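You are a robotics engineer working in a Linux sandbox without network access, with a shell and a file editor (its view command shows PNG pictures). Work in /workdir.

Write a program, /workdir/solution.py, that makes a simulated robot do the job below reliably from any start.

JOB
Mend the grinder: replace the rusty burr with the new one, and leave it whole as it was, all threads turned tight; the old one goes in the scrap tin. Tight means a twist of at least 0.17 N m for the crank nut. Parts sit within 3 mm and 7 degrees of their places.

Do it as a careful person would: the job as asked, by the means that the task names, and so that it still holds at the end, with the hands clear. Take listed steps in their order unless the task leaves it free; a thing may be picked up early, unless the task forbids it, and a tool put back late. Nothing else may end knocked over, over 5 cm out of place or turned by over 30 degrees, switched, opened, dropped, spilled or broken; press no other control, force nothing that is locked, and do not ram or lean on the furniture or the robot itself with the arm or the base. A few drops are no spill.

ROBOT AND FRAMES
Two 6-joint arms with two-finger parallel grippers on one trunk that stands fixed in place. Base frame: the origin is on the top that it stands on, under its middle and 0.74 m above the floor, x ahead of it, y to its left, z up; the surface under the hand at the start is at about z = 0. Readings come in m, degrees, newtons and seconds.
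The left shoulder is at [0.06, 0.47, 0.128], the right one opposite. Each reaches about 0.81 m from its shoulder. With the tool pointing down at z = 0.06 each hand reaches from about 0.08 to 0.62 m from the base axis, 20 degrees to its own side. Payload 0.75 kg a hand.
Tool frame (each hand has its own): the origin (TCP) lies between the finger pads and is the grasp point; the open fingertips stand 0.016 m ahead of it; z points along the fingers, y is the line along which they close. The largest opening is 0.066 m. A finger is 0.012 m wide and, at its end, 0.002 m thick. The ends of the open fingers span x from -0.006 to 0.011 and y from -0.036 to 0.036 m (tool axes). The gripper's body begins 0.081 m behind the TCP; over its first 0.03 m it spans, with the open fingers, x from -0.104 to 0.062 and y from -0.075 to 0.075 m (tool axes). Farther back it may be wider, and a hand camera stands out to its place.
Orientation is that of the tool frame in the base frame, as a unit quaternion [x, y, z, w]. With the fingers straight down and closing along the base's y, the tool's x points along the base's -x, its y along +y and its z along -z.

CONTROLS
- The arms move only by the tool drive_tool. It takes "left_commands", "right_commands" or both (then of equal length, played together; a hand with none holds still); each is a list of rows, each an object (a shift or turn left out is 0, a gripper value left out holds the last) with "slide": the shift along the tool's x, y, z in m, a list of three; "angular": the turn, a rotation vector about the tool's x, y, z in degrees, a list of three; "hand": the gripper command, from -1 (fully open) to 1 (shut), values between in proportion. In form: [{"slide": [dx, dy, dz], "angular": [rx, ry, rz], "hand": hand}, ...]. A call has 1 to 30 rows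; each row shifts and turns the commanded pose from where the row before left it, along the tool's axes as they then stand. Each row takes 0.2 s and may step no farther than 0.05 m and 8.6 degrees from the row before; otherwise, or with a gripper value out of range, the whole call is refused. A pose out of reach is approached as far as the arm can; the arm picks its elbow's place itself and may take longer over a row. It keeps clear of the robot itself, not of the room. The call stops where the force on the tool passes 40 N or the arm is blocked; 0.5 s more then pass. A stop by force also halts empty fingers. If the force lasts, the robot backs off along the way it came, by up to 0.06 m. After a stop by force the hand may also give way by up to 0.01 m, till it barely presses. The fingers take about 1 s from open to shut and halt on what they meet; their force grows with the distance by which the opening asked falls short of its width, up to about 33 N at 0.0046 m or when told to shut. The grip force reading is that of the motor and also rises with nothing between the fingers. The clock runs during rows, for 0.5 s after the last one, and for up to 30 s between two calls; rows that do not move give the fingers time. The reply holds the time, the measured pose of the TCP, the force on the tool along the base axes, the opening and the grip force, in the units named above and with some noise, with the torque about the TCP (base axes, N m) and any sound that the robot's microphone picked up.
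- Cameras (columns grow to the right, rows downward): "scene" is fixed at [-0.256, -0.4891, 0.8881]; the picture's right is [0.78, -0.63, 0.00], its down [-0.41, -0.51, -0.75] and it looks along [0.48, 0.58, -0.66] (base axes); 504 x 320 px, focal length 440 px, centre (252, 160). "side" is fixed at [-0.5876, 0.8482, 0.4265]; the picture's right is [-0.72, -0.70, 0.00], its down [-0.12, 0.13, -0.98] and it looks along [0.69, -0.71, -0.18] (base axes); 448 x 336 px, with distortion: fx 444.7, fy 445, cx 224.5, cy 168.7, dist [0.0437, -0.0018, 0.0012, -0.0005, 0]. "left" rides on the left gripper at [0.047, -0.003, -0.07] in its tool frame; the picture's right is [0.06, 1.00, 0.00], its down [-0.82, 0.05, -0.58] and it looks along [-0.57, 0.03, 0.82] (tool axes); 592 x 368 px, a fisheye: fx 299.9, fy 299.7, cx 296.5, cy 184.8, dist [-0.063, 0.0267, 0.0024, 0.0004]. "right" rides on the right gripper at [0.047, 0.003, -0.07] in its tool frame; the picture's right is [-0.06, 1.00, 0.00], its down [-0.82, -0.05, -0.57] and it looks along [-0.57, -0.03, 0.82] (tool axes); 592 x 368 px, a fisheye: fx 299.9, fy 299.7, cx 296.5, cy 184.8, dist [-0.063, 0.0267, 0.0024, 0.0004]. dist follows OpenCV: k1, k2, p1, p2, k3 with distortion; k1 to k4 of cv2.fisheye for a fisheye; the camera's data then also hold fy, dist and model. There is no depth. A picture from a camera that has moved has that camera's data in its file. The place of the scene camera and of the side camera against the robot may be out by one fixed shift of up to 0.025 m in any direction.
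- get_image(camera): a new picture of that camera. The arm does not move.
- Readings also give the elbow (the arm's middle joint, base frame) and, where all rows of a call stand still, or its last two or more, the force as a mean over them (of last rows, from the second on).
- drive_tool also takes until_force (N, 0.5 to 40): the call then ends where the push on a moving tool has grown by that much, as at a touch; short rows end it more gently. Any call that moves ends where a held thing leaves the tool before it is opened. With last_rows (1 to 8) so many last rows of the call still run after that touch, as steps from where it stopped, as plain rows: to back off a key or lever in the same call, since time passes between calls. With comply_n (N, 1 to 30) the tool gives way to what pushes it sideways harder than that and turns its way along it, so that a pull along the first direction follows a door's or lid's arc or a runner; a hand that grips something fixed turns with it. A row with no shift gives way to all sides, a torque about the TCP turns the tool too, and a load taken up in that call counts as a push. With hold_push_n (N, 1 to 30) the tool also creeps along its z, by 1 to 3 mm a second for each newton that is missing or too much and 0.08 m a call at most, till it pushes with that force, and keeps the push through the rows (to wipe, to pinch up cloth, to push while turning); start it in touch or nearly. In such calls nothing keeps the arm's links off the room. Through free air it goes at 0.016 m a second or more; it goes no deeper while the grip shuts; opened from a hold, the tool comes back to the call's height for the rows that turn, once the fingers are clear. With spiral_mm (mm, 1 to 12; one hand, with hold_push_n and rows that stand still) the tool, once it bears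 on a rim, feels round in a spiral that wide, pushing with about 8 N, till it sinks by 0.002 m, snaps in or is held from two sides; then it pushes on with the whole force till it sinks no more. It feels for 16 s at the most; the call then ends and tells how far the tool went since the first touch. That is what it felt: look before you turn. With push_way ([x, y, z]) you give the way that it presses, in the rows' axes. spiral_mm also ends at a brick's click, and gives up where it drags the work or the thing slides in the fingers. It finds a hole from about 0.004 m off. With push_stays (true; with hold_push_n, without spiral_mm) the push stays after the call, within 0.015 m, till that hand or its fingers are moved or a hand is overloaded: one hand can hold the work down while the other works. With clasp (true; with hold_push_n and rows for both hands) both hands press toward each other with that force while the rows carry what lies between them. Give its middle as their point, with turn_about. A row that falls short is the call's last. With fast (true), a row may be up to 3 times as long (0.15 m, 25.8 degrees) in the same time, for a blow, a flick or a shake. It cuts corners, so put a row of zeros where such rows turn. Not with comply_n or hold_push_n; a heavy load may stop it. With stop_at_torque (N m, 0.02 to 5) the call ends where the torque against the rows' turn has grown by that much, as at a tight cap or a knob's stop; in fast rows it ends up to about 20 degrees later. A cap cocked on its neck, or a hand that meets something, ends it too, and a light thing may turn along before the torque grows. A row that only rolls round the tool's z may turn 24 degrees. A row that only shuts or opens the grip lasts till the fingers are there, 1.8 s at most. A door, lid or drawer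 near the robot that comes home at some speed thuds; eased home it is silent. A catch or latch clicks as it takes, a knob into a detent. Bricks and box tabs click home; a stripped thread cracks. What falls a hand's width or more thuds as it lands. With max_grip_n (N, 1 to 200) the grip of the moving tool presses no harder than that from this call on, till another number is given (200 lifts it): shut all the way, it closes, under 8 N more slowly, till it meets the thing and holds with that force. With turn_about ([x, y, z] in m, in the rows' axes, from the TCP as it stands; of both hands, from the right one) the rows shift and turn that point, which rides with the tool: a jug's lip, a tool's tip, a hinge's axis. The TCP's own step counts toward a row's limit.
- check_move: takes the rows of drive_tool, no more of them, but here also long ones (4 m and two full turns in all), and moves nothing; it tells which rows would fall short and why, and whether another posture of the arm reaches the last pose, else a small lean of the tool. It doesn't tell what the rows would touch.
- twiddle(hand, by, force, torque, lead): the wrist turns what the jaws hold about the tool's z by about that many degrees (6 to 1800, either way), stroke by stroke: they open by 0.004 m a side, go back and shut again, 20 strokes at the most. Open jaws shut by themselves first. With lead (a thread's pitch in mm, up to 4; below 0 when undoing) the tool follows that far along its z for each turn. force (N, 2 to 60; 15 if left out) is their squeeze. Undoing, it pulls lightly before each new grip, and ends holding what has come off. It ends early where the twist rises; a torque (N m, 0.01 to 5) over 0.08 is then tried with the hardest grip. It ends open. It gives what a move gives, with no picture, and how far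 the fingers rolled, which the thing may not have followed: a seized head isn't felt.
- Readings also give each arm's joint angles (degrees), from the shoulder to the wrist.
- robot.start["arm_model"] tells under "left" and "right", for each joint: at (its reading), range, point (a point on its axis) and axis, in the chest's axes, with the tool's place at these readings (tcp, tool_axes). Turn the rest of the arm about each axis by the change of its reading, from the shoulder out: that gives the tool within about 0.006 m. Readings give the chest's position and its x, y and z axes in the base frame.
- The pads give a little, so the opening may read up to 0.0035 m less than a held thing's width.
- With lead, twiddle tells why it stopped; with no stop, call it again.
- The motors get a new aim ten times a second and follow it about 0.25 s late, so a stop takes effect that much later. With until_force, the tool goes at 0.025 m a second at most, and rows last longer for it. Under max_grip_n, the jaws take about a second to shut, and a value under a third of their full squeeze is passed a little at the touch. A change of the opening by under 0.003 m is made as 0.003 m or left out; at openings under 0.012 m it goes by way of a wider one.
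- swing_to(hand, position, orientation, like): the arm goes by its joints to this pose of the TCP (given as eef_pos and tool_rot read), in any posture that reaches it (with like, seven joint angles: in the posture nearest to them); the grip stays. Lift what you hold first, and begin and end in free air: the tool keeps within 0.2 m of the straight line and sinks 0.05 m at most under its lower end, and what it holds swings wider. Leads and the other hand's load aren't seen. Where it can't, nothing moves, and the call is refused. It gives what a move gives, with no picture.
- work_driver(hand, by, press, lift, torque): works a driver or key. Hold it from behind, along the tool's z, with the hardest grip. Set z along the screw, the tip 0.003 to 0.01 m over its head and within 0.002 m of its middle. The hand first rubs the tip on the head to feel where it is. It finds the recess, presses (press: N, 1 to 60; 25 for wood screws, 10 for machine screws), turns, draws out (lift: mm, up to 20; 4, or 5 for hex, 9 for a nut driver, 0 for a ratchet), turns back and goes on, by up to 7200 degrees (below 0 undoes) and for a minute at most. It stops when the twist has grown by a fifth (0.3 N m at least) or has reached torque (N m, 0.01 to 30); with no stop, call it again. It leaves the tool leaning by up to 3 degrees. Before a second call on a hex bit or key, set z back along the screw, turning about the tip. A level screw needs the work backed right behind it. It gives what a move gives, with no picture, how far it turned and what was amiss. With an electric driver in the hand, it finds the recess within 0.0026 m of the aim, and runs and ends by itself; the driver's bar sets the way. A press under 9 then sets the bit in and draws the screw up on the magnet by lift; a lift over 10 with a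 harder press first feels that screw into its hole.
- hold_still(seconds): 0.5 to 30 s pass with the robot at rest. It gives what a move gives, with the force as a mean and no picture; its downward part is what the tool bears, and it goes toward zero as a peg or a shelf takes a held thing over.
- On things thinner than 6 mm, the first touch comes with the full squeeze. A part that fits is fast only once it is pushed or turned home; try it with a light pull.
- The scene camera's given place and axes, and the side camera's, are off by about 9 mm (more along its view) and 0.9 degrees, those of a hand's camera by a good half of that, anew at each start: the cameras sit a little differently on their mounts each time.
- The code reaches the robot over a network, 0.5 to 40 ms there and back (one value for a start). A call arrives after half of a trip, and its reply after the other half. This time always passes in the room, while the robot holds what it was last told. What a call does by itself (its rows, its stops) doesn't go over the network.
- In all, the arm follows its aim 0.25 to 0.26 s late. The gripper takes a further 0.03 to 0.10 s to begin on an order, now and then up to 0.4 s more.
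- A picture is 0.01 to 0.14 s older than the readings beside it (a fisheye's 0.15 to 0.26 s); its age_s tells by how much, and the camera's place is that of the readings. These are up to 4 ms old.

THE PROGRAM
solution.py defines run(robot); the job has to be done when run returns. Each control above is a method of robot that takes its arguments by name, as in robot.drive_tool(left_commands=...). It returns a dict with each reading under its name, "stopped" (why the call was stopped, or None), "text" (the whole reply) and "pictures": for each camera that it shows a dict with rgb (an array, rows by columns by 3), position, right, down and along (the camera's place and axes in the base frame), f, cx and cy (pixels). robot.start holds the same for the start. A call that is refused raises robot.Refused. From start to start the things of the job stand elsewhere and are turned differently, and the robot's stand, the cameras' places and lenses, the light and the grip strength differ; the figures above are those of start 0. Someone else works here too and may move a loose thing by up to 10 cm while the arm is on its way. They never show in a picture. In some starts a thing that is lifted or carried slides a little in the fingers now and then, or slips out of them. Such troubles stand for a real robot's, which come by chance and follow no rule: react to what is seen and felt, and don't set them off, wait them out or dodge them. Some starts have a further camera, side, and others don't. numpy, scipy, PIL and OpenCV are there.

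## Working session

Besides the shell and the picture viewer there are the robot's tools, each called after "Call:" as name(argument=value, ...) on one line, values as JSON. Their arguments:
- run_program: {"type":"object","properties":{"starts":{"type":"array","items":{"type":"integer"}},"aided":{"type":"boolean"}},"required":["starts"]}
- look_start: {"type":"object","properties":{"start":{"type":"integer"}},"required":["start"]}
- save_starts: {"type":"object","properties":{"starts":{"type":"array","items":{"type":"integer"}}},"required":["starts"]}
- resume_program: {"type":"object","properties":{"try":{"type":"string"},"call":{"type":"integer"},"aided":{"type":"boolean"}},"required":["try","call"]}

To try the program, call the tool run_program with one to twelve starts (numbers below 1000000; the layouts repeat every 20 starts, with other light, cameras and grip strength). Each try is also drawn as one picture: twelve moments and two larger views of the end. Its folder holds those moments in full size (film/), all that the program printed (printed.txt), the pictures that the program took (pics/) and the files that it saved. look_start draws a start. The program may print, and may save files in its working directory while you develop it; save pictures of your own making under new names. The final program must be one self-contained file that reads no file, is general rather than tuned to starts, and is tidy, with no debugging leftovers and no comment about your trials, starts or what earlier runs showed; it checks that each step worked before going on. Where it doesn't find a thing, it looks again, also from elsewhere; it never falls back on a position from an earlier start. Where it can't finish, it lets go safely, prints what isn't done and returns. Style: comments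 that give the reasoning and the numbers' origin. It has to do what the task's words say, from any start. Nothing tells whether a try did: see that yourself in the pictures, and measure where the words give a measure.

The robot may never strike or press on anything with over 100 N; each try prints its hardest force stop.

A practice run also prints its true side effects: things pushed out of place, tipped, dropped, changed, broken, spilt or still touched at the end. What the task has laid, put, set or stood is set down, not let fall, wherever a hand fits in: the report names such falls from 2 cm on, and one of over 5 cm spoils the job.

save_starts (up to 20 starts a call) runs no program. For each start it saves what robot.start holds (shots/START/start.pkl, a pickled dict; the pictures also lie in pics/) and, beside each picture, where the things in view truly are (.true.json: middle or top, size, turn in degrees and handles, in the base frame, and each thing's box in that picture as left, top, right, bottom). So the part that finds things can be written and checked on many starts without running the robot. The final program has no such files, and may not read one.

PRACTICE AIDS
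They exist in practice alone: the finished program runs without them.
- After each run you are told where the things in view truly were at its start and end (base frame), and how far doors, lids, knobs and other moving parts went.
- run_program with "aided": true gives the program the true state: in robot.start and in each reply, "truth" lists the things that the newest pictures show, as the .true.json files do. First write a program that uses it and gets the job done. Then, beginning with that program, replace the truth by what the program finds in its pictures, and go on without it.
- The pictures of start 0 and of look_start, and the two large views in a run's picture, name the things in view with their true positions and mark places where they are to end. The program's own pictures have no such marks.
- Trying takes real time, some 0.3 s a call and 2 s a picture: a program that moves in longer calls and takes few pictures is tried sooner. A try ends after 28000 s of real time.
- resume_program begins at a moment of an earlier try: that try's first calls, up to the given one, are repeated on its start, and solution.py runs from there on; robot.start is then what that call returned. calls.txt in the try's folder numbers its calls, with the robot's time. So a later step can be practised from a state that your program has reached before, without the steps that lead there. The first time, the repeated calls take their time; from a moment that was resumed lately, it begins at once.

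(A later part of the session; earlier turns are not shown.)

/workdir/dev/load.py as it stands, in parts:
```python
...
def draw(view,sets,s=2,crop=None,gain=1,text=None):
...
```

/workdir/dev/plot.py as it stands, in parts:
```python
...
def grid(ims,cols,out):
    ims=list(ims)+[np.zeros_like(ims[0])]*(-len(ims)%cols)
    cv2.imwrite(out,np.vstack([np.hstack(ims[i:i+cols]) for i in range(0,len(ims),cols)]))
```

```bash
cd /workdir; cat src/a_base.py src/b_vision.py
```

```text
import math
from collections import namedtuple

import cv2
import numpy as np
from scipy.optimize import least_squares, nnls
from scipy.spatial.transform import Rotation

MM = 0.001
DEG = math.pi / 180
UP = np.array([0.0, 0.0, 1.0])


class Trouble(Exception):
    """A step cannot be finished; the message says why."""


# ---------------------------------------------------------------- poses (4 x 4 matrices)

def rot(vector):
    return cv2.Rodrigues(np.asarray(vector, float))[0]


def rotvec(R):
    axis = np.array([R[2, 1] - R[1, 2], R[0, 2] - R[2, 0], R[1, 0] - R[0, 1]]) / 2
    sine, cosine = np.linalg.norm(axis), (np.trace(R) - 1) / 2
    if cosine < -0.9:
        return Rotation.from_matrix(R).as_rotvec()
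    return axis if sine < 1e-9 else axis * math.atan2(sine, cosine) / sine


def pose(place=(0, 0, 0), R=None):
    T = np.eye(4)
    T[:3, 3] = place
    if R is not None:
        T[:3, :3] = R
    return T


def upright(x, y, z, yaw=0.0):
    return pose((x, y, z), rot(yaw * UP))


def inv(T):
    return pose(-T[:3, :3].T @ T[:3, 3], T[:3, :3].T)


def apply(T, points):
    return np.asarray(points) @ T[:3, :3].T + T[:3, 3]


def gap(A, B):
    """Shift and turn, along the outer frame's axes, that take pose A to pose B."""
    return np.r_[B[:3, 3] - A[:3, 3], rotvec(B[:3, :3] @ A[:3, :3].T)]


def moved(T, step):
    return pose(T[:3, 3] + step[:3], rot(step[3:]) @ T[:3, :3])


def raised(T, height):
    return pose(height * UP) @ T


def yaw_of(T):
    return math.atan2(T[1, 0] - T[0, 1], T[0, 0] + T[1, 1])


def tilt_of(T):
    return math.acos(min(1.0, max(-1.0, T[2, 2])))


def wrap(angle, period=2 * math.pi):
    return (angle + period / 2) % period - period / 2


def way(angle):
    return np.array([math.cos(angle), math.sin(angle), 0.0])


def square_up(axes):
    u, _, v = np.linalg.svd(np.array(axes, float).T)
    return u @ v


def downward(heading, lean=0.0):
    """Fingers down, the hand camera looking toward heading, the fingers leaning that way."""
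    return rot(heading * UP) @ rot([0, -lean, 0]) @ np.diag([-1.0, 1.0, -1.0])


# ---------------------------------------------------------------- pictures

# Colour of each material as log(r/g), log(g/b) and log brightness, then their spreads, in a
# picture that is balanced on the table top.
COLOURS = {
    "table": ((0.12, 0.29, 5.10), (0.045, 0.07, 0.25)),
    "wood": ((0.44, 0.49, 4.60), (0.11, 0.16, 0.42)),
    "green": ((-0.50, 0.36, 3.75), (0.25, 0.18, 0.55)),
    "brass": ((0.33, 1.40, 4.30), (0.13, 0.40, 0.60)),
    "black": ((0.09, 0.10, 3.75), (0.09, 0.11, 0.42)),
    "red": ((1.35, 0.12, 4.20), (0.35, 0.18, 0.45)),
    "rust": ((0.48, 0.18, 3.70), (0.17, 0.13, 0.50)),
    "steel": ((0.06, 0.08, 5.00), (0.07, 0.09, 0.42)),
}


def sample(image, pixels):
    grid = np.asarray(pixels, np.float32).reshape(len(pixels), -1, 2)
    values = cv2.remap(image, grid[..., 0], grid[..., 1], cv2.INTER_LINEAR,
                       borderMode=cv2.BORDER_REPLICATE)
    return values.reshape(*np.shape(pixels)[:-1], *image.shape[2:])


class View:
    """One picture with its lens, and for each material how well each pixel matches it."""

    def __init__(self, picture):
        raw = np.asarray(picture["rgb"], np.float32)
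        self.height, self.width = raw.shape[:2]
        self.focal = np.array([picture["f"], picture.get("fy", picture["f"])])
        self.centre = np.array([picture["cx"], picture["cy"]])
        self.dist = np.asarray(picture.get("dist", np.zeros(5)), float)
        self.fisheye = picture.get("model") == "fisheye"
        self.T = pose(picture["position"],
                      square_up([picture["right"], picture["down"], picture["along"]]))
        self.rgb = cv2.GaussianBlur(raw, (0, 0), 0.6)
        logs = np.log(self.rgb + 8)
        colour = np.dstack([logs[..., 0] - logs[..., 1], logs[..., 1] - logs[..., 2],
                            np.log(self.rgb.mean(2) + 8)])
        table = np.float32(COLOURS["table"][0])
        on_table = (np.abs(colour - table) < (0.13, 0.14, 0.45)).all(2) & (raw.max(2) < 252)
        if on_table.mean() > 0.04:
            colour -= np.median(colour[on_table], 0) - table
        self.colour = colour
        like = {name: np.exp(-0.5 * (((colour - np.float32(mean)) / np.float32(spread)) ** 2)
                             .sum(2)) / np.float32(np.prod(spread))
                for name, (mean, spread) in COLOURS.items()}
        total = sum(like.values()) + 0.02
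        self.like = {name: value / total for name, value in like.items()}
        self.hidden = np.zeros(raw.shape[:2], np.uint8)

    def project(self, points):
        """Pixels of points given in the camera's frame."""
        X, k = np.asarray(points, float), self.dist
        if self.fisheye:
            r = np.hypot(X[..., 0], X[..., 1]) + 1e-12
            t = np.minimum(np.arctan2(r, X[..., 2]), 1.5)
            t2 = t * t
            bent = t * (1 + t2 * (k[0] + t2 * (k[1] + t2 * (k[2] + t2 * k[3]))))
            return X[..., :2] * (bent / r)[..., None] * self.focal + self.centre
        xy = X[..., :2] / np.maximum(X[..., 2:], 1e-3)
        r2 = np.minimum((xy ** 2).sum(-1, keepdims=True), 2)
        return xy * (1 + r2 * (k[0] + r2 * k[1])) * self.focal + self.centre

    def rays(self, pixels):
        """Unit rays in the camera's frame."""
        xy, k = (np.asarray(pixels, float) - self.centre) / self.focal, self.dist
        t = r = np.linalg.norm(xy, axis=-1, keepdims=True) + 1e-12
        for _ in range(6):
            t2 = t * t
            higher = t2 * (k[2] + t2 * k[3]) if self.fisheye else 0
            t = r / (1 + t2 * (k[0] + t2 * (k[1] + higher)))
        if not self.fisheye:
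            t = np.arctan(t)
        return np.concatenate([xy / r * np.sin(t), np.cos(t)], -1)

    def shows(self, pixels, margin=4):
        inside = ((pixels > margin) & (pixels < (self.width - 1 - margin,
                                                 self.height - 1 - margin))).all(-1)
        return inside & (sample(self.hidden, pixels) == 0)


# ---------------------------------------------------------------- solids and their outlines

class Lathe:
    """A profile of (radius, height) points in mm, swept round an upright axis."""

    def __init__(self, stuff, profile, rims=None, at=(0, 0)):
        self.stuff, self.profile = stuff, np.array(profile, float) * MM
        self.rims = range(len(profile)) if rims is None else rims
        self.at = np.array([*at, 0]) * MM

    def hit(self, eye, rays):
        o, (dx, dy, dz) = eye - self.at, rays.T
        best = np.full(len(rays), np.inf)
        with np.errstate(divide="ignore", invalid="ignore"):
            for (r0, z0), (r1, z1) in zip(self.profile[:-1], self.profile[1:]):
                if z0 == z1:
                    t = (z0 - o[2]) / dz
                    r = np.hypot(o[0] + t * dx, o[1] + t * dy)
                    best = np.where((t > 0) & (t < best) & ((r - r0) * (r - r1) <= 0), t, best)
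                    continue
                slope = (r1 - r0) / (z1 - z0)
                r = r0 + slope * (o[2] - z0)
                a = dx * dx + dy * dy - (slope * dz) ** 2
                b = o[0] * dx + o[1] * dy - r * slope * dz
                root = np.sqrt(b * b - a * (o[0] ** 2 + o[1] ** 2 - r * r))
                for t in ((-b - root) / a, (-b + root) / a):
                    z = o[2] + t * dz
                    best = np.where((t > 0) & (t < best) & ((z - z0) * (z - z1) <= 0), t, best)
        return best

    def edges(self, eye, step):
        """Points and tangents of the rims, and of the flanks where the sight grazes them."""
        o, points, tangents = eye - self.at, [np.zeros((0, 3))], [np.zeros((0, 3))]
        for r, z in self.profile[list(self.rims)]:
            a = np.linspace(0, 2 * np.pi, max(16, int(2 * np.pi * r / step)), endpoint=False)
            points.append(np.c_[r * np.cos(a), r * np.sin(a), np.full(len(a), z)])
            tangents.append(np.c_[-np.sin(a), np.cos(a), 0 * a])
        for (r0, z0), (r1, z1) in zip(self.profile[:-1], self.profile[1:]):
            if abs(z1 - z0) < 2 * MM:
                continue
            graze = (r0 + (r1 - r0) / (z1 - z0) * (o[2] - z0)) / (math.hypot(*o[:2]) + 1e-9)
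            if abs(graze) > 0.98:
                continue
            count = max(1, int(abs(z1 - z0) / step))
            for side in (-1, 1):
                out = way(math.atan2(o[1], o[0]) + side * math.acos(graze))
                a, b = r0 * out + z0 * UP, r1 * out + z1 * UP
                points.append(a + np.outer((np.arange(count) + 0.5) / count, b - a))
                tangents.append(np.tile((b - a) / np.linalg.norm(b - a), (count, 1)))
        return np.vstack(points) + self.at, np.vstack(tangents)


class Box:
    """A block between the given x, y and z limits in mm."""

    def __init__(self, stuff, x, y, z):
        self.stuff = stuff
        self.low, self.high = np.array([x, y, z], float).T * MM

    def hit(self, eye, rays):
        with np.errstate(divide="ignore", invalid="ignore"):
            a, b = (self.low - eye) / rays, (self.high - eye) / rays
        near, far = np.minimum(a, b).max(1), np.maximum(a, b).min(1)
        return np.where((near <= far) & (near > 0), near, np.inf)

    def edges(self, eye, step):
        points, tangents = [], []
        for i, j, k in ((0, 1, 2), (1, 2, 0), (2, 0, 1)):
            length = self.high[i] - self.low[i]
            count = int(length / step)
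            for a in (self.low, self.high):
                for b in (self.low, self.high):
                    line = np.zeros((count, 3))
                    line[:, i] = self.low[i] + (np.arange(count) + 0.5) / max(count, 1) * length
                    line[:, j], line[:, k] = a[j], b[k]
                    points.append(line)
                    tangents.append(np.tile(np.eye(3)[i], (count, 1)))
        return np.vstack(points), np.vstack(tangents)


def cast(items, rays):
    """Depth and index (-1: none) of the first of the (solid, pose) items that each ray meets."""
    depths = np.array([solid.hit(inv(T)[:3, 3], rays @ T[:3, :3]) for solid, T in items])
    first = depths.min(0)
    return first, np.where(np.isfinite(first), depths.argmin(0), -1)


# Edge points in the camera's frame, their pixels, outward normals and the material within.
Outline = namedtuple("Outline", "points pixels normals stuff")


def normals_of(view, points, tangents):
    pixels = view.project(points)
    along = view.project(points + 1e-4 * tangents) - pixels
    along /= np.linalg.norm(along, axis=1, keepdims=True) + 1e-12
    return pixels, np.c_[along[:, 1], -along[:, 0]]


def outline(view, solids, T, others=(), spacing=5):
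    """Visible edges of solids at pose T where the material changes; others may hide them."""
    eye = inv(T)[:3, 3]
    step = spacing * np.linalg.norm(eye - centre_of(solids)) / view.focal[0]
    found = [solid.edges(eye, step) for solid in solids]
    owner = np.concatenate([np.full(len(points), i) for i, (points, _) in enumerate(found)])
    points = apply(T, np.vstack([points for points, _ in found]))
    pixels, normals = normals_of(view, points, np.vstack([t for _, t in found]) @ T[:3, :3].T)
    keep = view.shows(pixels)
    owner, points, pixels, normals = owner[keep], points[keep], pixels[keep], normals[keep]
    items = [(solid, T) for solid in solids] + list(others)
    depth, index = cast(items, view.rays(np.vstack([pixels, pixels + normals, pixels - normals])))
    depth, (_, ahead, behind) = depth[:len(pixels)], np.split(index, 3)
    flip = (ahead == owner) & (behind != owner)
    normals[flip] *= -1
    inner, outer = np.where(flip, ahead, behind), np.where(flip, behind, ahead)
    stuff = np.array([solid.stuff for solid, _ in items] + ["none"])
    keep = ((depth > np.linalg.norm(points, axis=1) - 4 * MM) & (inner == owner)
            & (stuff[inner] != stuff[outer]))
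    return Outline(points[keep], pixels[keep], normals[keep], stuff[inner][keep])


def centre_of(solids):
    first = solids[0]
    if isinstance(first, Box):
        return (first.low + first.high) / 2
    return first.at + first.profile[:, 1].mean() * UP


# ---------------------------------------------------------------- fitting outlines to a picture

def find_edges(view, edge, reach):
    """How far along each normal the material ends (pixels), and how sure that is (0 to 1)."""
    s = np.arange(-reach - 2, reach + 2.01, 0.5)
    across = np.c_[-edge.normals[:, 1], edge.normals[:, 0]]
    grid = (edge.pixels[:, None, None] + s[None, :, None, None] * edge.normals[:, None, None]
            + np.array([-1, 0, 1])[None, None, :, None] * across[:, None, None])
    rgb = sample(view.rgb, grid).mean(2)
    like = np.zeros(rgb.shape[:2])
    for stuff in set(edge.stuff):
        mine = edge.stuff == stuff
        like[mine] = sample(view.like[stuff], grid[mine]).mean(2)
    change = np.linalg.norm(rgb[:, 2:] - rgb[:, :-2], axis=2)[:, 2:-2]
    inner, s = change[:, 1:-1], s[4:-4]
    contrast = inner / (rgb.mean(2)[:, 4:-4] + 20)
    score = (((inner >= change[:, :-2]) & (inner > change[:, 2:]))
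             * np.clip(like[:, :-8] - like[:, 8:], 0, 1) * np.minimum(contrast / 0.12, 1)
             * (1 + 0.3 * np.minimum(contrast, 1)) * (1 - 0.3 * (s / reach) ** 2))
    rows, best = np.arange(len(score)), score.argmax(1)
    a, b, c = (change[rows, best + i] for i in range(3))
    score = score[rows, best]
    return (s[best] + np.clip(0.25 * (a - c) / np.minimum(a - 2 * b + c, -1e-6), -0.5, 0.5),
            np.minimum(score / 0.5, 1) * (score > 0.12))


def best_shift(view, edge, reach):
    """The shift in pixels that lays an outline best over its materials."""
    steps = np.arange(-reach, reach + 1, 2.0)
    shifts = np.stack(np.meshgrid(steps, steps), -1).reshape(-1, 2)
    total = np.zeros(len(shifts))
    for stuff in set(edge.stuff):
        mine = np.flatnonzero(edge.stuff == stuff)
        some = mine[::max(1, len(mine) // 60)]
        like = cv2.GaussianBlur(view.like[stuff], (0, 0), 1.5)
        at, out = edge.pixels[some][:, None] + shifts, 3 * edge.normals[some][:, None]
        total += len(mine) ** 0.5 * (sample(like, at - out) - sample(like, at + out)).mean(0)
    return shifts[total.argmax()]


# A fitted pose, its information matrix (shift and turn in the thing's own axes), the share of
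# the outline that the picture bears out, and the number of such points.
Fit = namedtuple("Fit", "T info share count")
NO_FIT = Fit(np.eye(4), np.zeros((6, 6)), 0.0, 0)


def fit(view, outline_at, guess, spread, pivot=(0, 0, 0), shift=0, reaches=(9, 6, 4, 3, 2, 2)):
    """Moves a pose (in the camera's frame) till its outline lies on the picture's edges.

    spread is how far the guess is trusted, as shifts and turns about pivot in the thing's own
    axes; with shift, the outline is first sought that many pixels round the guess.
    """
    about = pose(pivot)
    start = T = guess @ about
    prior = np.diag(1 / np.square(spread))
    for reach in ([None] if shift else []) + list(reaches):
        edge = outline_at(T @ inv(about))
        if len(edge.pixels) < 12:
            return NO_FIT
        slope = np.stack([((view.project(edge.points + 1e-5 * axis) - edge.pixels)
                           * edge.normals).sum(1) / 1e-5 for axis in T[:3, :3].T], 1)
        J = np.c_[slope, np.cross(apply(inv(T), edge.points), slope)]
        if reach is None:
            off, sure, reach = edge.normals @ best_shift(view, edge, shift), 1.0, 1000
        else:
            off, sure = find_edges(view, edge, reach)
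        back, step = gap(np.eye(4), inv(T) @ start), np.zeros(6)
        for _ in range(5):
            # Neighbouring points share their errors, so each counts as good to one pixel.
            weight = sure / (1 + ((off - J @ step) / max(0.5, reach / 4)) ** 2)
            info = J.T @ (J * weight[:, None])
            step = np.linalg.solve(info + prior, J.T @ (weight * off) + prior @ back)
        T = T @ moved(np.eye(4), step)
    good = (sure > 0) & (np.abs(off - J @ step) < 1.2)
    return Fit(T @ inv(about), info, good.mean(), int(good.sum()))
```

```bash
cd /workdir; cat src/c_model.py src/d_hand.py; cat dev/load.py dev/exp.py dev/dims.py; cat solution.py
```

```text
# ---------------------------------------------------------------- the grinder and the fingers

BODY = [
    Box("wood", (-60.2, 60.2), (-60.2, 60.2), (89.2, 97)),
    Box("wood", (-54.5, 54.5), (-54.5, 54.5), (10, 89.2)),
    Box("wood", (-60.8, 60.8), (-77, 77), (0, 10)),
    Lathe("black", [(32, 97), (32, 106.5), (26, 106.5)], rims=[0, 1]),
]
HOPPER = [
    Lathe("green", [(29.1, 107), (29.1, 119.5), (50.2, 151), (50.2, 152), (47.7, 152),
                    (25.5, 119.5)], rims=[0, 2, 3]),
    Lathe("green", [(10.9, 138), (10.9, 169), (5, 169)], rims=[0, 1]),
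    Box("green", (-3.5, 3.5), (-44, 44), (142, 147)),
]
CRANK = [
    Lathe("black", [(10.9, 169), (10.9, 181), (4, 181)], rims=[0, 1]),
    Box("black", (-6.9, 6.9), (-89, 0), (169.5, 174)),
    Lathe("wood", [(7, 174), (7, 181.1), (12.9, 189), (12.9, 203.9), (10.6, 207.5), (7, 209),
                   (0, 209)], rims=range(6), at=(0, -82.2)),
]
NUT = [Lathe("brass", [(7.1, 181), (7.1, 186.7), (12.5, 186.7), (12.5, 195), (3.2, 195)],
             rims=[0, 2, 3])]


def finger_edges(width):
    """Three straight outline edges of each finger, as (side, from, to) in the tool frame."""
    for side in (-1, 1):
        near, far = (np.array([x * MM, side * width / 2, 16 * MM]) for x in (9.6, -0.8))
        yield side, far + 55 * MM * np.array([-0.37, side * 0.10, -1]), far
        yield side, far, near
        yield side, near, near + 22 * MM * np.array([0.20, side * 0.43, -1])


def finger_outline(view, width, T):
    points, tangents = [], []
    for side, a, b in finger_edges(width):
        share = np.linspace(0.12, 0.88, max(8, int(np.linalg.norm(b - a) / (1.5 * MM))))
        points.append(a + np.outer(share, b - a))
        tangents.append(np.tile(side * (b - a), (len(share), 1)))
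    points = apply(T, np.vstack(points))
    pixels, normals = normals_of(view, points, np.vstack(tangents) @ T[:3, :3].T)
    keep = view.shows(pixels)
    return Outline(points[keep], pixels[keep], normals[keep], np.full(keep.sum(), "black"))


def hide_fingers(view, width, T):
    """Marks the pixels that the fingers and their carriers cover."""
    for side in (-1, 1):
        corners = np.array([(-27, 7, -54), (-0.8, 0, 16), (9.6, 0, 16), (13.6, 8.6, -4),
                            (17, 30, -20), (18, 70, -22), (-27, 90, -54)]) * (MM, side * MM, MM)
        corners[:, 1] += side * width / 2
        rim = np.vstack([np.linspace(a, b, 10) for a, b in zip(corners, np.roll(corners, -1, 0))])
        shape = [np.round(view.project(apply(T, rim))).astype(np.int32)]
        cv2.fillPoly(view.hidden, shape, 1)
        cv2.polylines(view.hidden, shape, True, 1, 7)
    view.hidden[view.rays(np.dstack(np.meshgrid(np.arange(view.width), np.arange(view.height))))
                [..., 2] < 0.47] = 1


# ---------------------------------------------------------------- one arm and its camera

JOINTS = [0, 1, 3, 4, 5, 6]
# Friction lets each joint stand anywhere within this band round its command (measured by
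# running the joints slowly to and fro).
PLAY = np.array([0.72, 1.45, 1.2, 0.35, 0.5, 0.65]) * DEG
OPEN = 0.066


class Hand:
    """An arm. Its poses are true ones: the readings plus joint offsets found by its camera."""

    def __init__(self, robot, side):
        self.robot, self.side = robot, side
        model, chest = robot.start["arm_model"][side], np.array(robot.start["chest position"])
        self.at = np.radians(model["at"])[JOINTS]
        self.limits = np.radians(model["range"])[JOINTS]
        self.points = np.array(model["point"])[JOINTS] + chest
        self.axes = np.array(model["axis"])[JOINTS]
        self.axes /= np.linalg.norm(self.axes, axis=1, keepdims=True)
        self.tool = pose(np.array(model["tcp"]) + chest, square_up(model["tool_axes"]))
        self.shoulder = self.points[1]
        self.offset = np.zeros(6)
        self.sightings = []
        self.read(robot.start)
        self.forget_command()
        self.home = self.q.copy()
        view = View(robot.start["pictures"][side])
        self.eye = inv(self.T) @ view.T
        self.find_fingers(view)

    def fk(self, q):
        """Tool pose and Jacobian at joint angles q."""
        T, axes, points = np.eye(4), [], []
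        for axis, point, angle in zip(self.axes, self.points, q - self.at):
            axes.append(T[:3, :3] @ axis)
            points.append(apply(T, point))
            R = rot(axis * angle)
            T = T @ pose(point - R @ point, R)
        T, axes = T @ self.tool, np.array(axes)
        return T, np.vstack([np.cross(axes, T[:3, 3] - np.array(points)).T, axes.T])

    def ik(self, T, q):
        """Joint readings near q that bring the tool truly to T, or None."""
        q = q + self.offset
        for _ in range(40):
            now, J = self.fk(q)
            error = gap(now, T)
            if np.abs(error).max() < 5e-6:
                return q - self.offset
            step = np.linalg.solve(J.T @ J + 1e-6 * np.eye(6), J.T @ error)
            q = q + step * min(1, 0.4 / np.abs(step).max())
            q[2] = max(q[2], 3 * DEG)
        return None

    @property
    def T(self):
        return self.fk(self.q + self.offset)[0]

    def read(self, reply):
        side = self.side
        told = pose(reply[side + "_eef_pos"],
                    Rotation.from_quat(reply[side + "_tool_rot"]).as_matrix())
        q = np.radians(reply[side + "_joint angles"])[JOINTS]
        # Angles come in steps of 0.1 degree, the place in steps of 0.1 mm: blend the two.
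        T, J = self.fk(q)
        weight = np.repeat([1 / 1e-4, 1 / 1.2e-3], 3)
        A = J * weight[:, None]
        self.q = q + np.linalg.solve(A.T @ A + np.eye(6) / 8e-4 ** 2, A.T @ (gap(T, told) * weight))
        self.width = reply[side + "_gripper_width"]
        self.force = np.array(reply[side + "_wrist_force"])
        self.reply = reply
        return reply

    def forget_command(self):
        """After a call that moved the arm by itself, its command is about where it stands."""
        self.command, self.sag = self.q.copy(), np.zeros(6)

    def send(self, commands, rest=0, **options):
        """Drives through joint commands, then stands still for rest rows."""
        rows, before = [], self.fk(self.command)[0]
        for q in commands:
            after = self.fk(q)[0]
            step = inv(before) @ after
            rows.append({"slide": step[:3, 3].tolist(),
                         "angular": (rotvec(step[:3, :3]) / DEG).tolist()})
            before = after
        reply = self.read(self.robot.drive_tool(**{self.side + "_commands": rows + [{}] * rest},
                                                **options))
        if reply["stopped"]:
            self.forget_command()
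        elif commands:
            self.command = commands[-1].copy()
        return reply

    def follow(self, path, **options):
        """Runs through joint readings, leading each joint by half its play the way it turns."""
        for first in range(0, len(path), 28):
            start, last, command = self.q, self.q, self.command
            sense, commands = np.zeros(6), []
            for q in path[first:first + 28]:
                turns = np.abs(q - last) > 0.1 * DEG
                sense = np.where(turns, np.sign(q - last), sense)
                command = np.where(turns, q + self.sag + 0.85 * sense * PLAY / 2, command)
                last = np.where(turns, q, last)
                commands.append(command)
            reply = self.send(commands, **options)
            if reply["stopped"]:
                break
            slid = (sense != 0) & (np.abs(self.q - start) > 0.3 * DEG)
            lag = self.command - self.q - 0.85 * sense * PLAY / 2
            self.sag += slid * 0.5 * (lag - self.sag)
        return reply

    def line(self, T, step=0.015, **options):
        """Moves the tool straight to T."""
        start, q, path = self.T, self.q, []
        whole = gap(start, T)
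        count = max(1, math.ceil(np.linalg.norm(whole[:3]) / step),
                    math.ceil(np.linalg.norm(whole[3:]) / (5 * DEG)))
        for i in range(1, count + 1):
            q = self.ik(moved(start, whole * i / count), q)
            if q is None:
                raise Trouble(f"the {self.side} arm cannot reach {np.round(T[:3, 3], 3)}")
            path.append(q)
        return self.follow(path, **options)

    def settle(self, T, within=0.5 * MM, tries=8):
        """Creeps onto T, by choice with the joints that friction already lets slide that way."""
        weight = np.array([1, 1, 0.5, 0.08, 0.08, 0.08])
        for _ in range(tries):
            now, J = self.fk(self.q + self.offset)
            error = gap(now, T)
            if (math.hypot(*error[:2]) < within and abs(error[2]) < 3 * within
                    and np.linalg.norm(error[3:]) < 0.8 * DEG):
                return True
            A, lag = J * weight[:, None], self.command - self.q - self.sag
            lever = np.linalg.norm(A, axis=0)
            slack = np.maximum(0, 0.4 - np.r_[lag / PLAY, -lag / PLAY])
            cost = np.diag(np.tile(lever, 2) * (0.12 + 0.7 * slack))
            both = nnls(np.vstack([np.c_[A, -A], cost]), np.r_[error * weight, np.zeros(12)])[0]
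            step = both[:6] - both[6:]
            jump = np.sign(step) * np.maximum(0, 0.275 * PLAY - np.sign(step) * lag)
            step = np.clip((np.abs(step) * lever > 0.2 * MM) * (step + jump), -2 * DEG, 2 * DEG)
            self.send([self.command + step])
        return False

    def jaws(self, width, **options):
        rows = [{"hand": float(np.clip(1 - 2 * width / OPEN, -1, 1))}]
        return self.read(self.robot.drive_tool(**{self.side + "_commands": rows}, **options))

    def look(self):
        """A picture taken at rest, with the camera's true place and the fingers masked out."""
        self.read(self.robot.hold_still(seconds=0.5))
        view = View(self.robot.get_image(camera=self.side)["pictures"][self.side])
        view.T = self.T @ self.eye
        hide_fingers(view, self.width, inv(self.eye))
        return view

    def find_fingers(self, view):
        """Finds how the camera sits on the hand, from the open fingers' outline."""
        guess = inv(self.eye)
        edge = finger_outline(view, self.width, guess)
        steps = np.arange(-22, 23, 2.0) * MM
        shifts = np.stack(np.meshgrid(steps, steps, steps), -1).reshape(-1, 3)
        black = cv2.GaussianBlur(view.like["black"], (0, 0), 3)
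        at, out = view.project(edge.points[::3, None] + shifts), 5 * edge.normals[::3, None]
        best = shifts[(sample(black, at - out) - sample(black, at + out)).mean(0).argmax()]
        found = fit(view, lambda T: finger_outline(view, self.width, T), pose(best) @ guess,
                    [5 * MM] * 3 + [0.35 * DEG, 0.15 * DEG, 0.35 * DEG], pivot=(0, 0, 0.01))
        if found.share > 0.8:
            self.eye = inv(found.T)
        return found.share > 0.8
import glob,pickle,sys
import numpy as np
np.set_printoptions(suppress=True,precision=2,linewidth=200)
exec(compile(''.join(open(f).read() for f in sorted(glob.glob('/workdir/src/*.py'))),'core','exec'))
from plot import grid
def draw(view,sets,s=2,crop=None,gain=1,text=None):
    im=cv2.resize(np.clip(view.rgb[:,:,::-1]*gain,0,255).astype(np.uint8),None,fx=s,fy=s,interpolation=cv2.INTER_CUBIC)
    for uv,c in sets:
        for u in uv: cv2.circle(im,tuple(np.round(((u+0.5)*s-0.5)*8).astype(int)),8,c,-1,cv2.LINE_AA,3)
    if view.fisheye: im=im[::-1,::-1]
    if crop: im=im[int(crop[1]*s):int(crop[3]*s),int(crop[0]*s):int(crop[2]*s)]
    im=np.ascontiguousarray(im)
    if text: cv2.putText(im,text,(3,14),0,0.5,(0,255,255),1)
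    return im
def marks(view,edge):
    if len(edge.pixels)==0: return []
    off,sure=find_edges(view,edge,2); g=(sure>0)&(np.abs(off)<1.2)
    return [(edge.pixels[g],(255,255,0)),(edge.pixels[~g],(255,0,255))]
def shots(path,cam=None):
    L=pickle.load(open(path+'/log.pkl','rb')); out=[]; last=L[0][2]
    for n,k,r in L:
        if n=='note' : continue
        if 'left_eef_pos' in r: last=r
        if n=='get_image' and (cam is None or k['camera']==cam): out.append((View(r['pictures'][k['camera']]),last,k['camera'],r.get('truth')))
    return L[0][2],out
def read_pose(r,cam): return pose(r[cam+'_eef_pos'],Rotation.from_quat(r[cam+'_tool_rot']).as_matrix())
from load import *
import os,io
class Log:
    def __init__(s,robot,base=0):
        s.robot=robot; s.start=robot.start; s.Refused=robot.Refused; s.log=[('start',{},robot.start)]; s.f=open('out.txt','w'); s.base=base
    def __getattr__(s,n):
        def f(**k):
            r=getattr(s.robot,n)(**k); s.log.append((n,k,r)); return r
        return f
    def say(s,*a): print(f'[{s.base+len(s.log)-1}]',*a,file=s.f,flush=True)
    def save(s): pickle.dump(s.log,open('log.pkl','wb'))
    def check(s,name,obj):
        class P(pickle.Pickler):
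            def persistent_id(p,o): return 'robot' if o is s else None
        P(open(f'ck_{name}.pkl','wb')).dump((s.base+len(s.log)-1,obj)); s.say('CHECKPOINT',name)
    def restore(s,run,name):
        class U(pickle.Unpickler):
            def persistent_load(p,i): return s
        s.base,obj=U(open(f'/workdir/runs/{run}/ck_{name}.pkl','rb')).load(); return obj
def extra(r):
    return ' | '.join(l for l in r['text'].split('\n') if not l.startswith(('t:','left','right','chest')))
def mmdeg(g): return np.r_[g[:3]*1000,g[3:]/DEG]
def truth(r,name):
    t=[t for t in r['truth'] if t['name']==name and 'centre' in t]
    return (t[0]['centre'],t[0].get('yaw'),t[0].get('tilt')) if t else None
def observe(h,G,solids,held=(),shift=0,say=print):
    v=h.look(); others=[(s,inv(h.eye)@T) for sol,T in held for s in sol]
    f=fit(v,lambda T:outline(v,solids,T,others),inv(v.T)@G,[.01]*3+[3*DEG]*3,pivot=(0,0,.14),shift=shift,reaches=(14,9,6,4,3,2,2) if shift else (6,4,3,2,2))
    true=G@inv(f.T)@inv(h.eye); e=gap(h.T,true); say('obs',mmdeg(e),round(f.share,2),f.count)
    if f.share>0.5:
        _,J=h.fk(h.q+h.offset); W=np.diag([1/.0003**2]*3+[1/.003**2]*3)
        h.offset=h.offset+np.linalg.solve(J.T@W@J+np.eye(6)/(1.5*DEG if shift else .3*DEG)**2,J.T@W@e)
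    return v,f
def roll(h,to,rise=0,**o):
    n=max(1,math.ceil(abs(to-h.command[5])/(8*DEG if rise else 20*DEG))); d=(to-h.command[5])/n
    while n>0:
        m=min(n,28); n-=m
        r=h.read(h.robot.drive_tool(**{h.side+'_commands':[{'angular':[0,0,-d/DEG]}]*m+[{}]*(2 if n==0 else 0)},**o))
    if r['stopped']: h.forget_command()
    else: h.command[5]=to
    return r
def nudge(h,dz,**o):
    T,J=h.fk(h.command); return h.send([h.command+np.linalg.solve(J,[0,0,dz*(i+1)/3,0,0,0]) for i in range(3)],rest=2,**o)
"""refine dimensions: alternate pose fits and a linear step on the parameters (poses eliminated)"""
from load import *
def refine(make,p,cases,free,rounds=4,say=True):
    # cases: [view, T(cam), others, pivot, spread, name of solids set]
    p=dict(p)
    for it in range(rounds):
        A=np.eye(len(free))/1.5**2; b=np.zeros(len(free)); sh=[]
        for c in cases:
            v,T,others,pivot,spread,key=c
            S=make(p)[key]
            f=fit(v,lambda T:outline(v,S,T,others,3),T,spread,pivot=pivot,reaches=(5,3,3,2)); sh.append(round(f.share,2))
            if f.count<12: continue
            T=f.T; e=outline(v,S,T,others,3); off,sure=find_edges(v,e,3); w=sure/(1+(off/0.7)**2)
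            loc=apply(inv(T),e.points); eye=inv(T)[:3,3]
            step=3*np.linalg.norm(eye-centre_of(S))/v.focal[0]
            base=np.vstack([s.edges(eye,step)[0] for s in S]); from scipy.spatial import cKDTree
            idx=cKDTree(base).query(loc)[1]; D=[]
            for k in free:
                q=dict(p); q[k]+=1e-4; new=np.vstack([s.edges(eye,step)[0] for s in make(q)[key]])
                D.append(((v.project(apply(T,new[idx]))-e.pixels)*e.normals).sum(1)/1e-4 if len(new)==len(base) else 0*off)
            D=np.array(D).T
            slope=np.stack([((v.project(e.points+1e-5*a)-e.pixels)*e.normals).sum(1)/1e-5 for a in T[:3,:3].T],1); J=np.c_[slope,np.cross(loc-pivot,slope)]
            pr=np.diag(1/np.square(spread)); back=gap(np.eye(4),inv(T@pose(pivot))@c[1]@pose(pivot))
            N=np.linalg.inv(J.T@(J*w[:,None])+pr); C=D.T@(J*w[:,None])
            A+=D.T@(D*w[:,None])-C@N@C.T; b+=D.T@(w*off)-C@N@(J.T@(w*off)+pr@back)
        d=np.linalg.solve(A,b); s=np.sqrt(np.diag(np.linalg.inv(A)))
        for k,x in zip(free,d): p[k]+=x
    if say: print({k:(round(p[k],2),round(x,2)) for k,x in zip(free,s)},sh)
    return p
import sys; sys.path.insert(0,'/workdir/dev')
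from exp import *
def run(robot):
    R=Log(robot)
    try: main(R)
    finally: R.save()
def main(R):
    say=R.say
    h,G=R.restore('009_start0','nutoff'); g=G[:3,3]; side=h.side; H=-90*DEG
    def tr(*names):
        r=R.get_image(camera=side); say('truth',[(n,truth(r,n)) for n in names]); return truth(r,names[0])
    def st(n,T): say(n,mmdeg(gap(T,h.T))[:5],round(h.q[5]/DEG,1),h.width,h.force,h.reply[side+'_ft_torque'][2],extra(h.reply)[:150])
    def at(x,y,z,hd=H,lean=0): return pose([x,y,z],downward(hd,lean))
    S=BODY+HOPPER+CRANK
    held=inv(h.T)@pose(np.array([.244,.109,.23-.188]))
    T=at(g[0],g[1],.216); h.line(T,0.005)
    v,f=observe(h,G,S,held=[(NUT,held)],say=say)
    f=fit(v,lambda T:outline(v,NUT,T),inv(h.eye)@held,[.003]*3+[2*DEG,2*DEG,.01*DEG],pivot=(0,0,.19)); held=h.eye@f.T; say('held',apply(held,[0,0,.181])*1000,f.share,f.count)
    T=at(g[0],g[1],0); T[:3,3]+=g+[0,0,.181]-apply(T@held,[0,0,.181]); say(T[:3,3])
    h.settle(raised(T,.016),0.0004); st('hover',T)
    for z in (14,12,10,8,6,4,2):
        h.settle(raised(T,z*MM),0.0003,tries=1); st(f'z{z}',T)
    tr('crank nut')
    R.check('nut_on',(h,G,T))
    for k in range(7):
        h.jaws(0.036); roll(h,160*DEG); h.jaws(0)
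        r=roll(h,-160*DEG,rise=1,stop_at_torque=0.1) if k>=5 else roll(h,-160*DEG)
        st('stroke',T); tr('crank nut')
        if r['stopped']: break
        nudge(h,-0.0009)
    R.check('nut_down',(h,G,T))
    h.jaws(0.036); roll(h,60*DEG); h.jaws(0)
    for k in range(30):
        roll(h,h.command[5]-2*DEG); st('step',T)
        if k%10==9: tr('crank nut')
    for k in range(14):
        roll(h,h.command[5]+2*DEG); st('back',T)
    tr('crank nut')
```

```bash
cd /workdir; cat mont.py; cat dev/plot.py; ls v | head -100; ls start0/pics; cat shots/0/pics/*scene*.true.json | head -c 5000
```

```text
import sys,cv2,numpy as np,os
# usage: mont.py out scale cols [crop=x0,y0,x1,y1] files...   (hand pictures are turned by 180 degrees)
out,sc,cols=sys.argv[1],float(sys.argv[2]),int(sys.argv[3]); fs=sys.argv[4:]
crop=None
if fs[0].startswith('crop='): crop=[int(a) for a in fs[0][5:].split(',')]; fs=fs[1:]
ims=[]
for f in fs:
    im=cv2.imread(f)
    if f.endswith('left.png') or f.endswith('right.png'): im=im[::-1,::-1]
    if crop: im=im[crop[1]:crop[3],crop[0]:crop[2]]
    im=cv2.resize(im,None,fx=sc,fy=sc,interpolation=cv2.INTER_CUBIC)
    cv2.putText(im,os.path.basename(f)[:-4],(5,18),0,0.55,(0,255,255),1); ims.append(im)
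H=max(i.shape[0] for i in ims);W=max(i.shape[1] for i in ims)
rows=-(-len(ims)//cols); M=np.zeros((rows*H,cols*W,3),np.uint8)
for k,i in enumerate(ims): M[k//cols*H:k//cols*H+i.shape[0],k%cols*W:k%cols*W+i.shape[1]]=i
cv2.imwrite(out,M)
import cv2,numpy as np
def panel(series,W=500,H=330,title=''):
    im=np.full((H,W,3),255,np.uint8)
    X=np.concatenate([np.asarray(s[0],float) for s in series]);Y=np.concatenate([np.asarray(s[1],float) for s in series])
    x0,x1,y0,y1=X.min(),X.max()+1e-9,Y.min(),Y.max()+1e-9
    f=lambda x,y:(int(45+(x-x0)/(x1-x0)*(W-55)),int(H-25-(y-y0)/(y1-y0)*(H-50)))
    for t in np.linspace(0,1,5):
        y=y0+t*(y1-y0);x=x0+t*(x1-x0)
        cv2.line(im,f(x0,y),f(x1,y),(220,220,220));cv2.line(im,f(x,y0),f(x,y1),(220,220,220))
        cv2.putText(im,f'{y:.2f}',(0,f(x0,y)[1]),0,0.38,(0,0,0));cv2.putText(im,f'{x:.2f}',(f(x,y0)[0]-25,H-8),0,0.38,(0,0,0))
    C=[(255,0,0),(0,0,255),(0,150,0),(0,150,255),(200,0,200),(100,100,0),(0,0,0)]
    for k,s in enumerate(series):
        P=[f(x,y) for x,y in zip(s[0],s[1])]
        for i,p in enumerate(P):
            cv2.circle(im,p,2,C[k%7],-1)
            if i and len(s)>2 and s[2]: cv2.line(im,P[i-1],p,C[k%7])
    cv2.putText(im,title,(50,14),0,0.45,(0,0,0)); return im
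def grid(ims,cols,out):
    ims=list(ims)+[np.zeros_like(ims[0])]*(-len(ims)%cols)
    cv2.imwrite(out,np.vstack([np.hstack(ims[i:i+cols]) for i in range(0,len(ims),cols)]))
a.png
all_left0.png
all_left1.png
all_right0.png
all_right1.png
all_scene0.png
all_scene1.png
all_side0.png
all_side1.png
b.png
c.png
000_left.json
000_left.png
000_right.json
000_right.png
000_scene.json
000_scene.png
000_side.json
000_side.png
{"time_s": 0.0, "things": [{"name": "new burr", "centre": [0.186, 0.257, 0.011], "size": [0.064, 0.05, 0.022], "yaw": 46.0, "tilt": 0, "foot_top_z": [0.0, 0.022], "box": [191, 190, 210, 211]}, {"name": "grinder hopper", "centre": [0.245, 0.1, 0.138], "size": [0.101, 0.101, 0.062], "yaw": -90.0, "tilt": 0, "foot_top_z": [0.107, 0.169], "box": [234, 170, 277, 207]}, {"name": "grinder crank", "centre": [0.245, 0.058, 0.189], "size": [0.106, 0.026, 0.04], "yaw": -90.0, "tilt": 0, "foot_top_z": [0.169, 0.209], "box": [251, 176, 286, 202]}, {"name": "crank nut", "centre": [0.245, 0.1, 0.188], "size": [0.025, 0.025, 0.014], "yaw": -90.0, "tilt": 0, "foot_top_z": [0.181, 0.195], "box": [250, 167, 261, 177]}, {"name": "rusty burr", "centre": [0.245, 0.1, 0.108], "size": [0.064, 0.05, 0.022], "yaw": -90.0, "tilt": 0, "foot_top_z": [0.097, 0.119], "box": [245, 188, 266, 210]}, {"name": "scrap tin", "top": [0.239, -0.068, 0.004], "size": [0.124, 0.104], "yaw": 89.0}, {"name": "grinder drawer", "centre": [0.227, 0.1, 0.028], "handles": [[0.178, 0.1, 0.034]], "moves": "slides", "axis": [-1.0, 0.0, 0.0], "now": 0.0, "shut_open": [0.0, 0.065], "box": [227, 213, 249, 244]}, {"name": "leaflet", "centre": [0.469, 0.013, 0.133], "size": [0.42, 0.193, 0.265], "yaw": -97.0, "tilt": 0, "foot_top_z": [0.0, 0.265], "box": [267, 81, 445, 279]}]}
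```

View /workdir/start0/pics/000_scene.png

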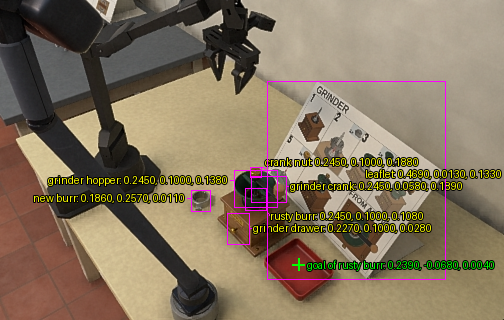

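```bash
cd /workdir; ls /tmp/V.pkl; cat > /tmp/a.py <<'E'
import sys; sys.path.insert(0,'/workdir/dev')
from load import *
import __main__
V,eye,G=pickle.load(open('/tmp/V.pkl','rb'))
ims=[draw(V[r][i][0],[],s=1,text=f'{r}:{i}') for r,i in [('012_start0',12),('012_start0',15),('012_start0',18),('012_start0',19),('012_start0',22),('012_start0',24),('012_start0',25),('014_start0',2),('014_start0',10),('014_start0',12),('014_start0',16),('014_start0',21)]]
grid(ims,3,'/workdir/v/a.png')
E
python3 /tmp/a.py
```

```text
/tmp/V.pkl
```

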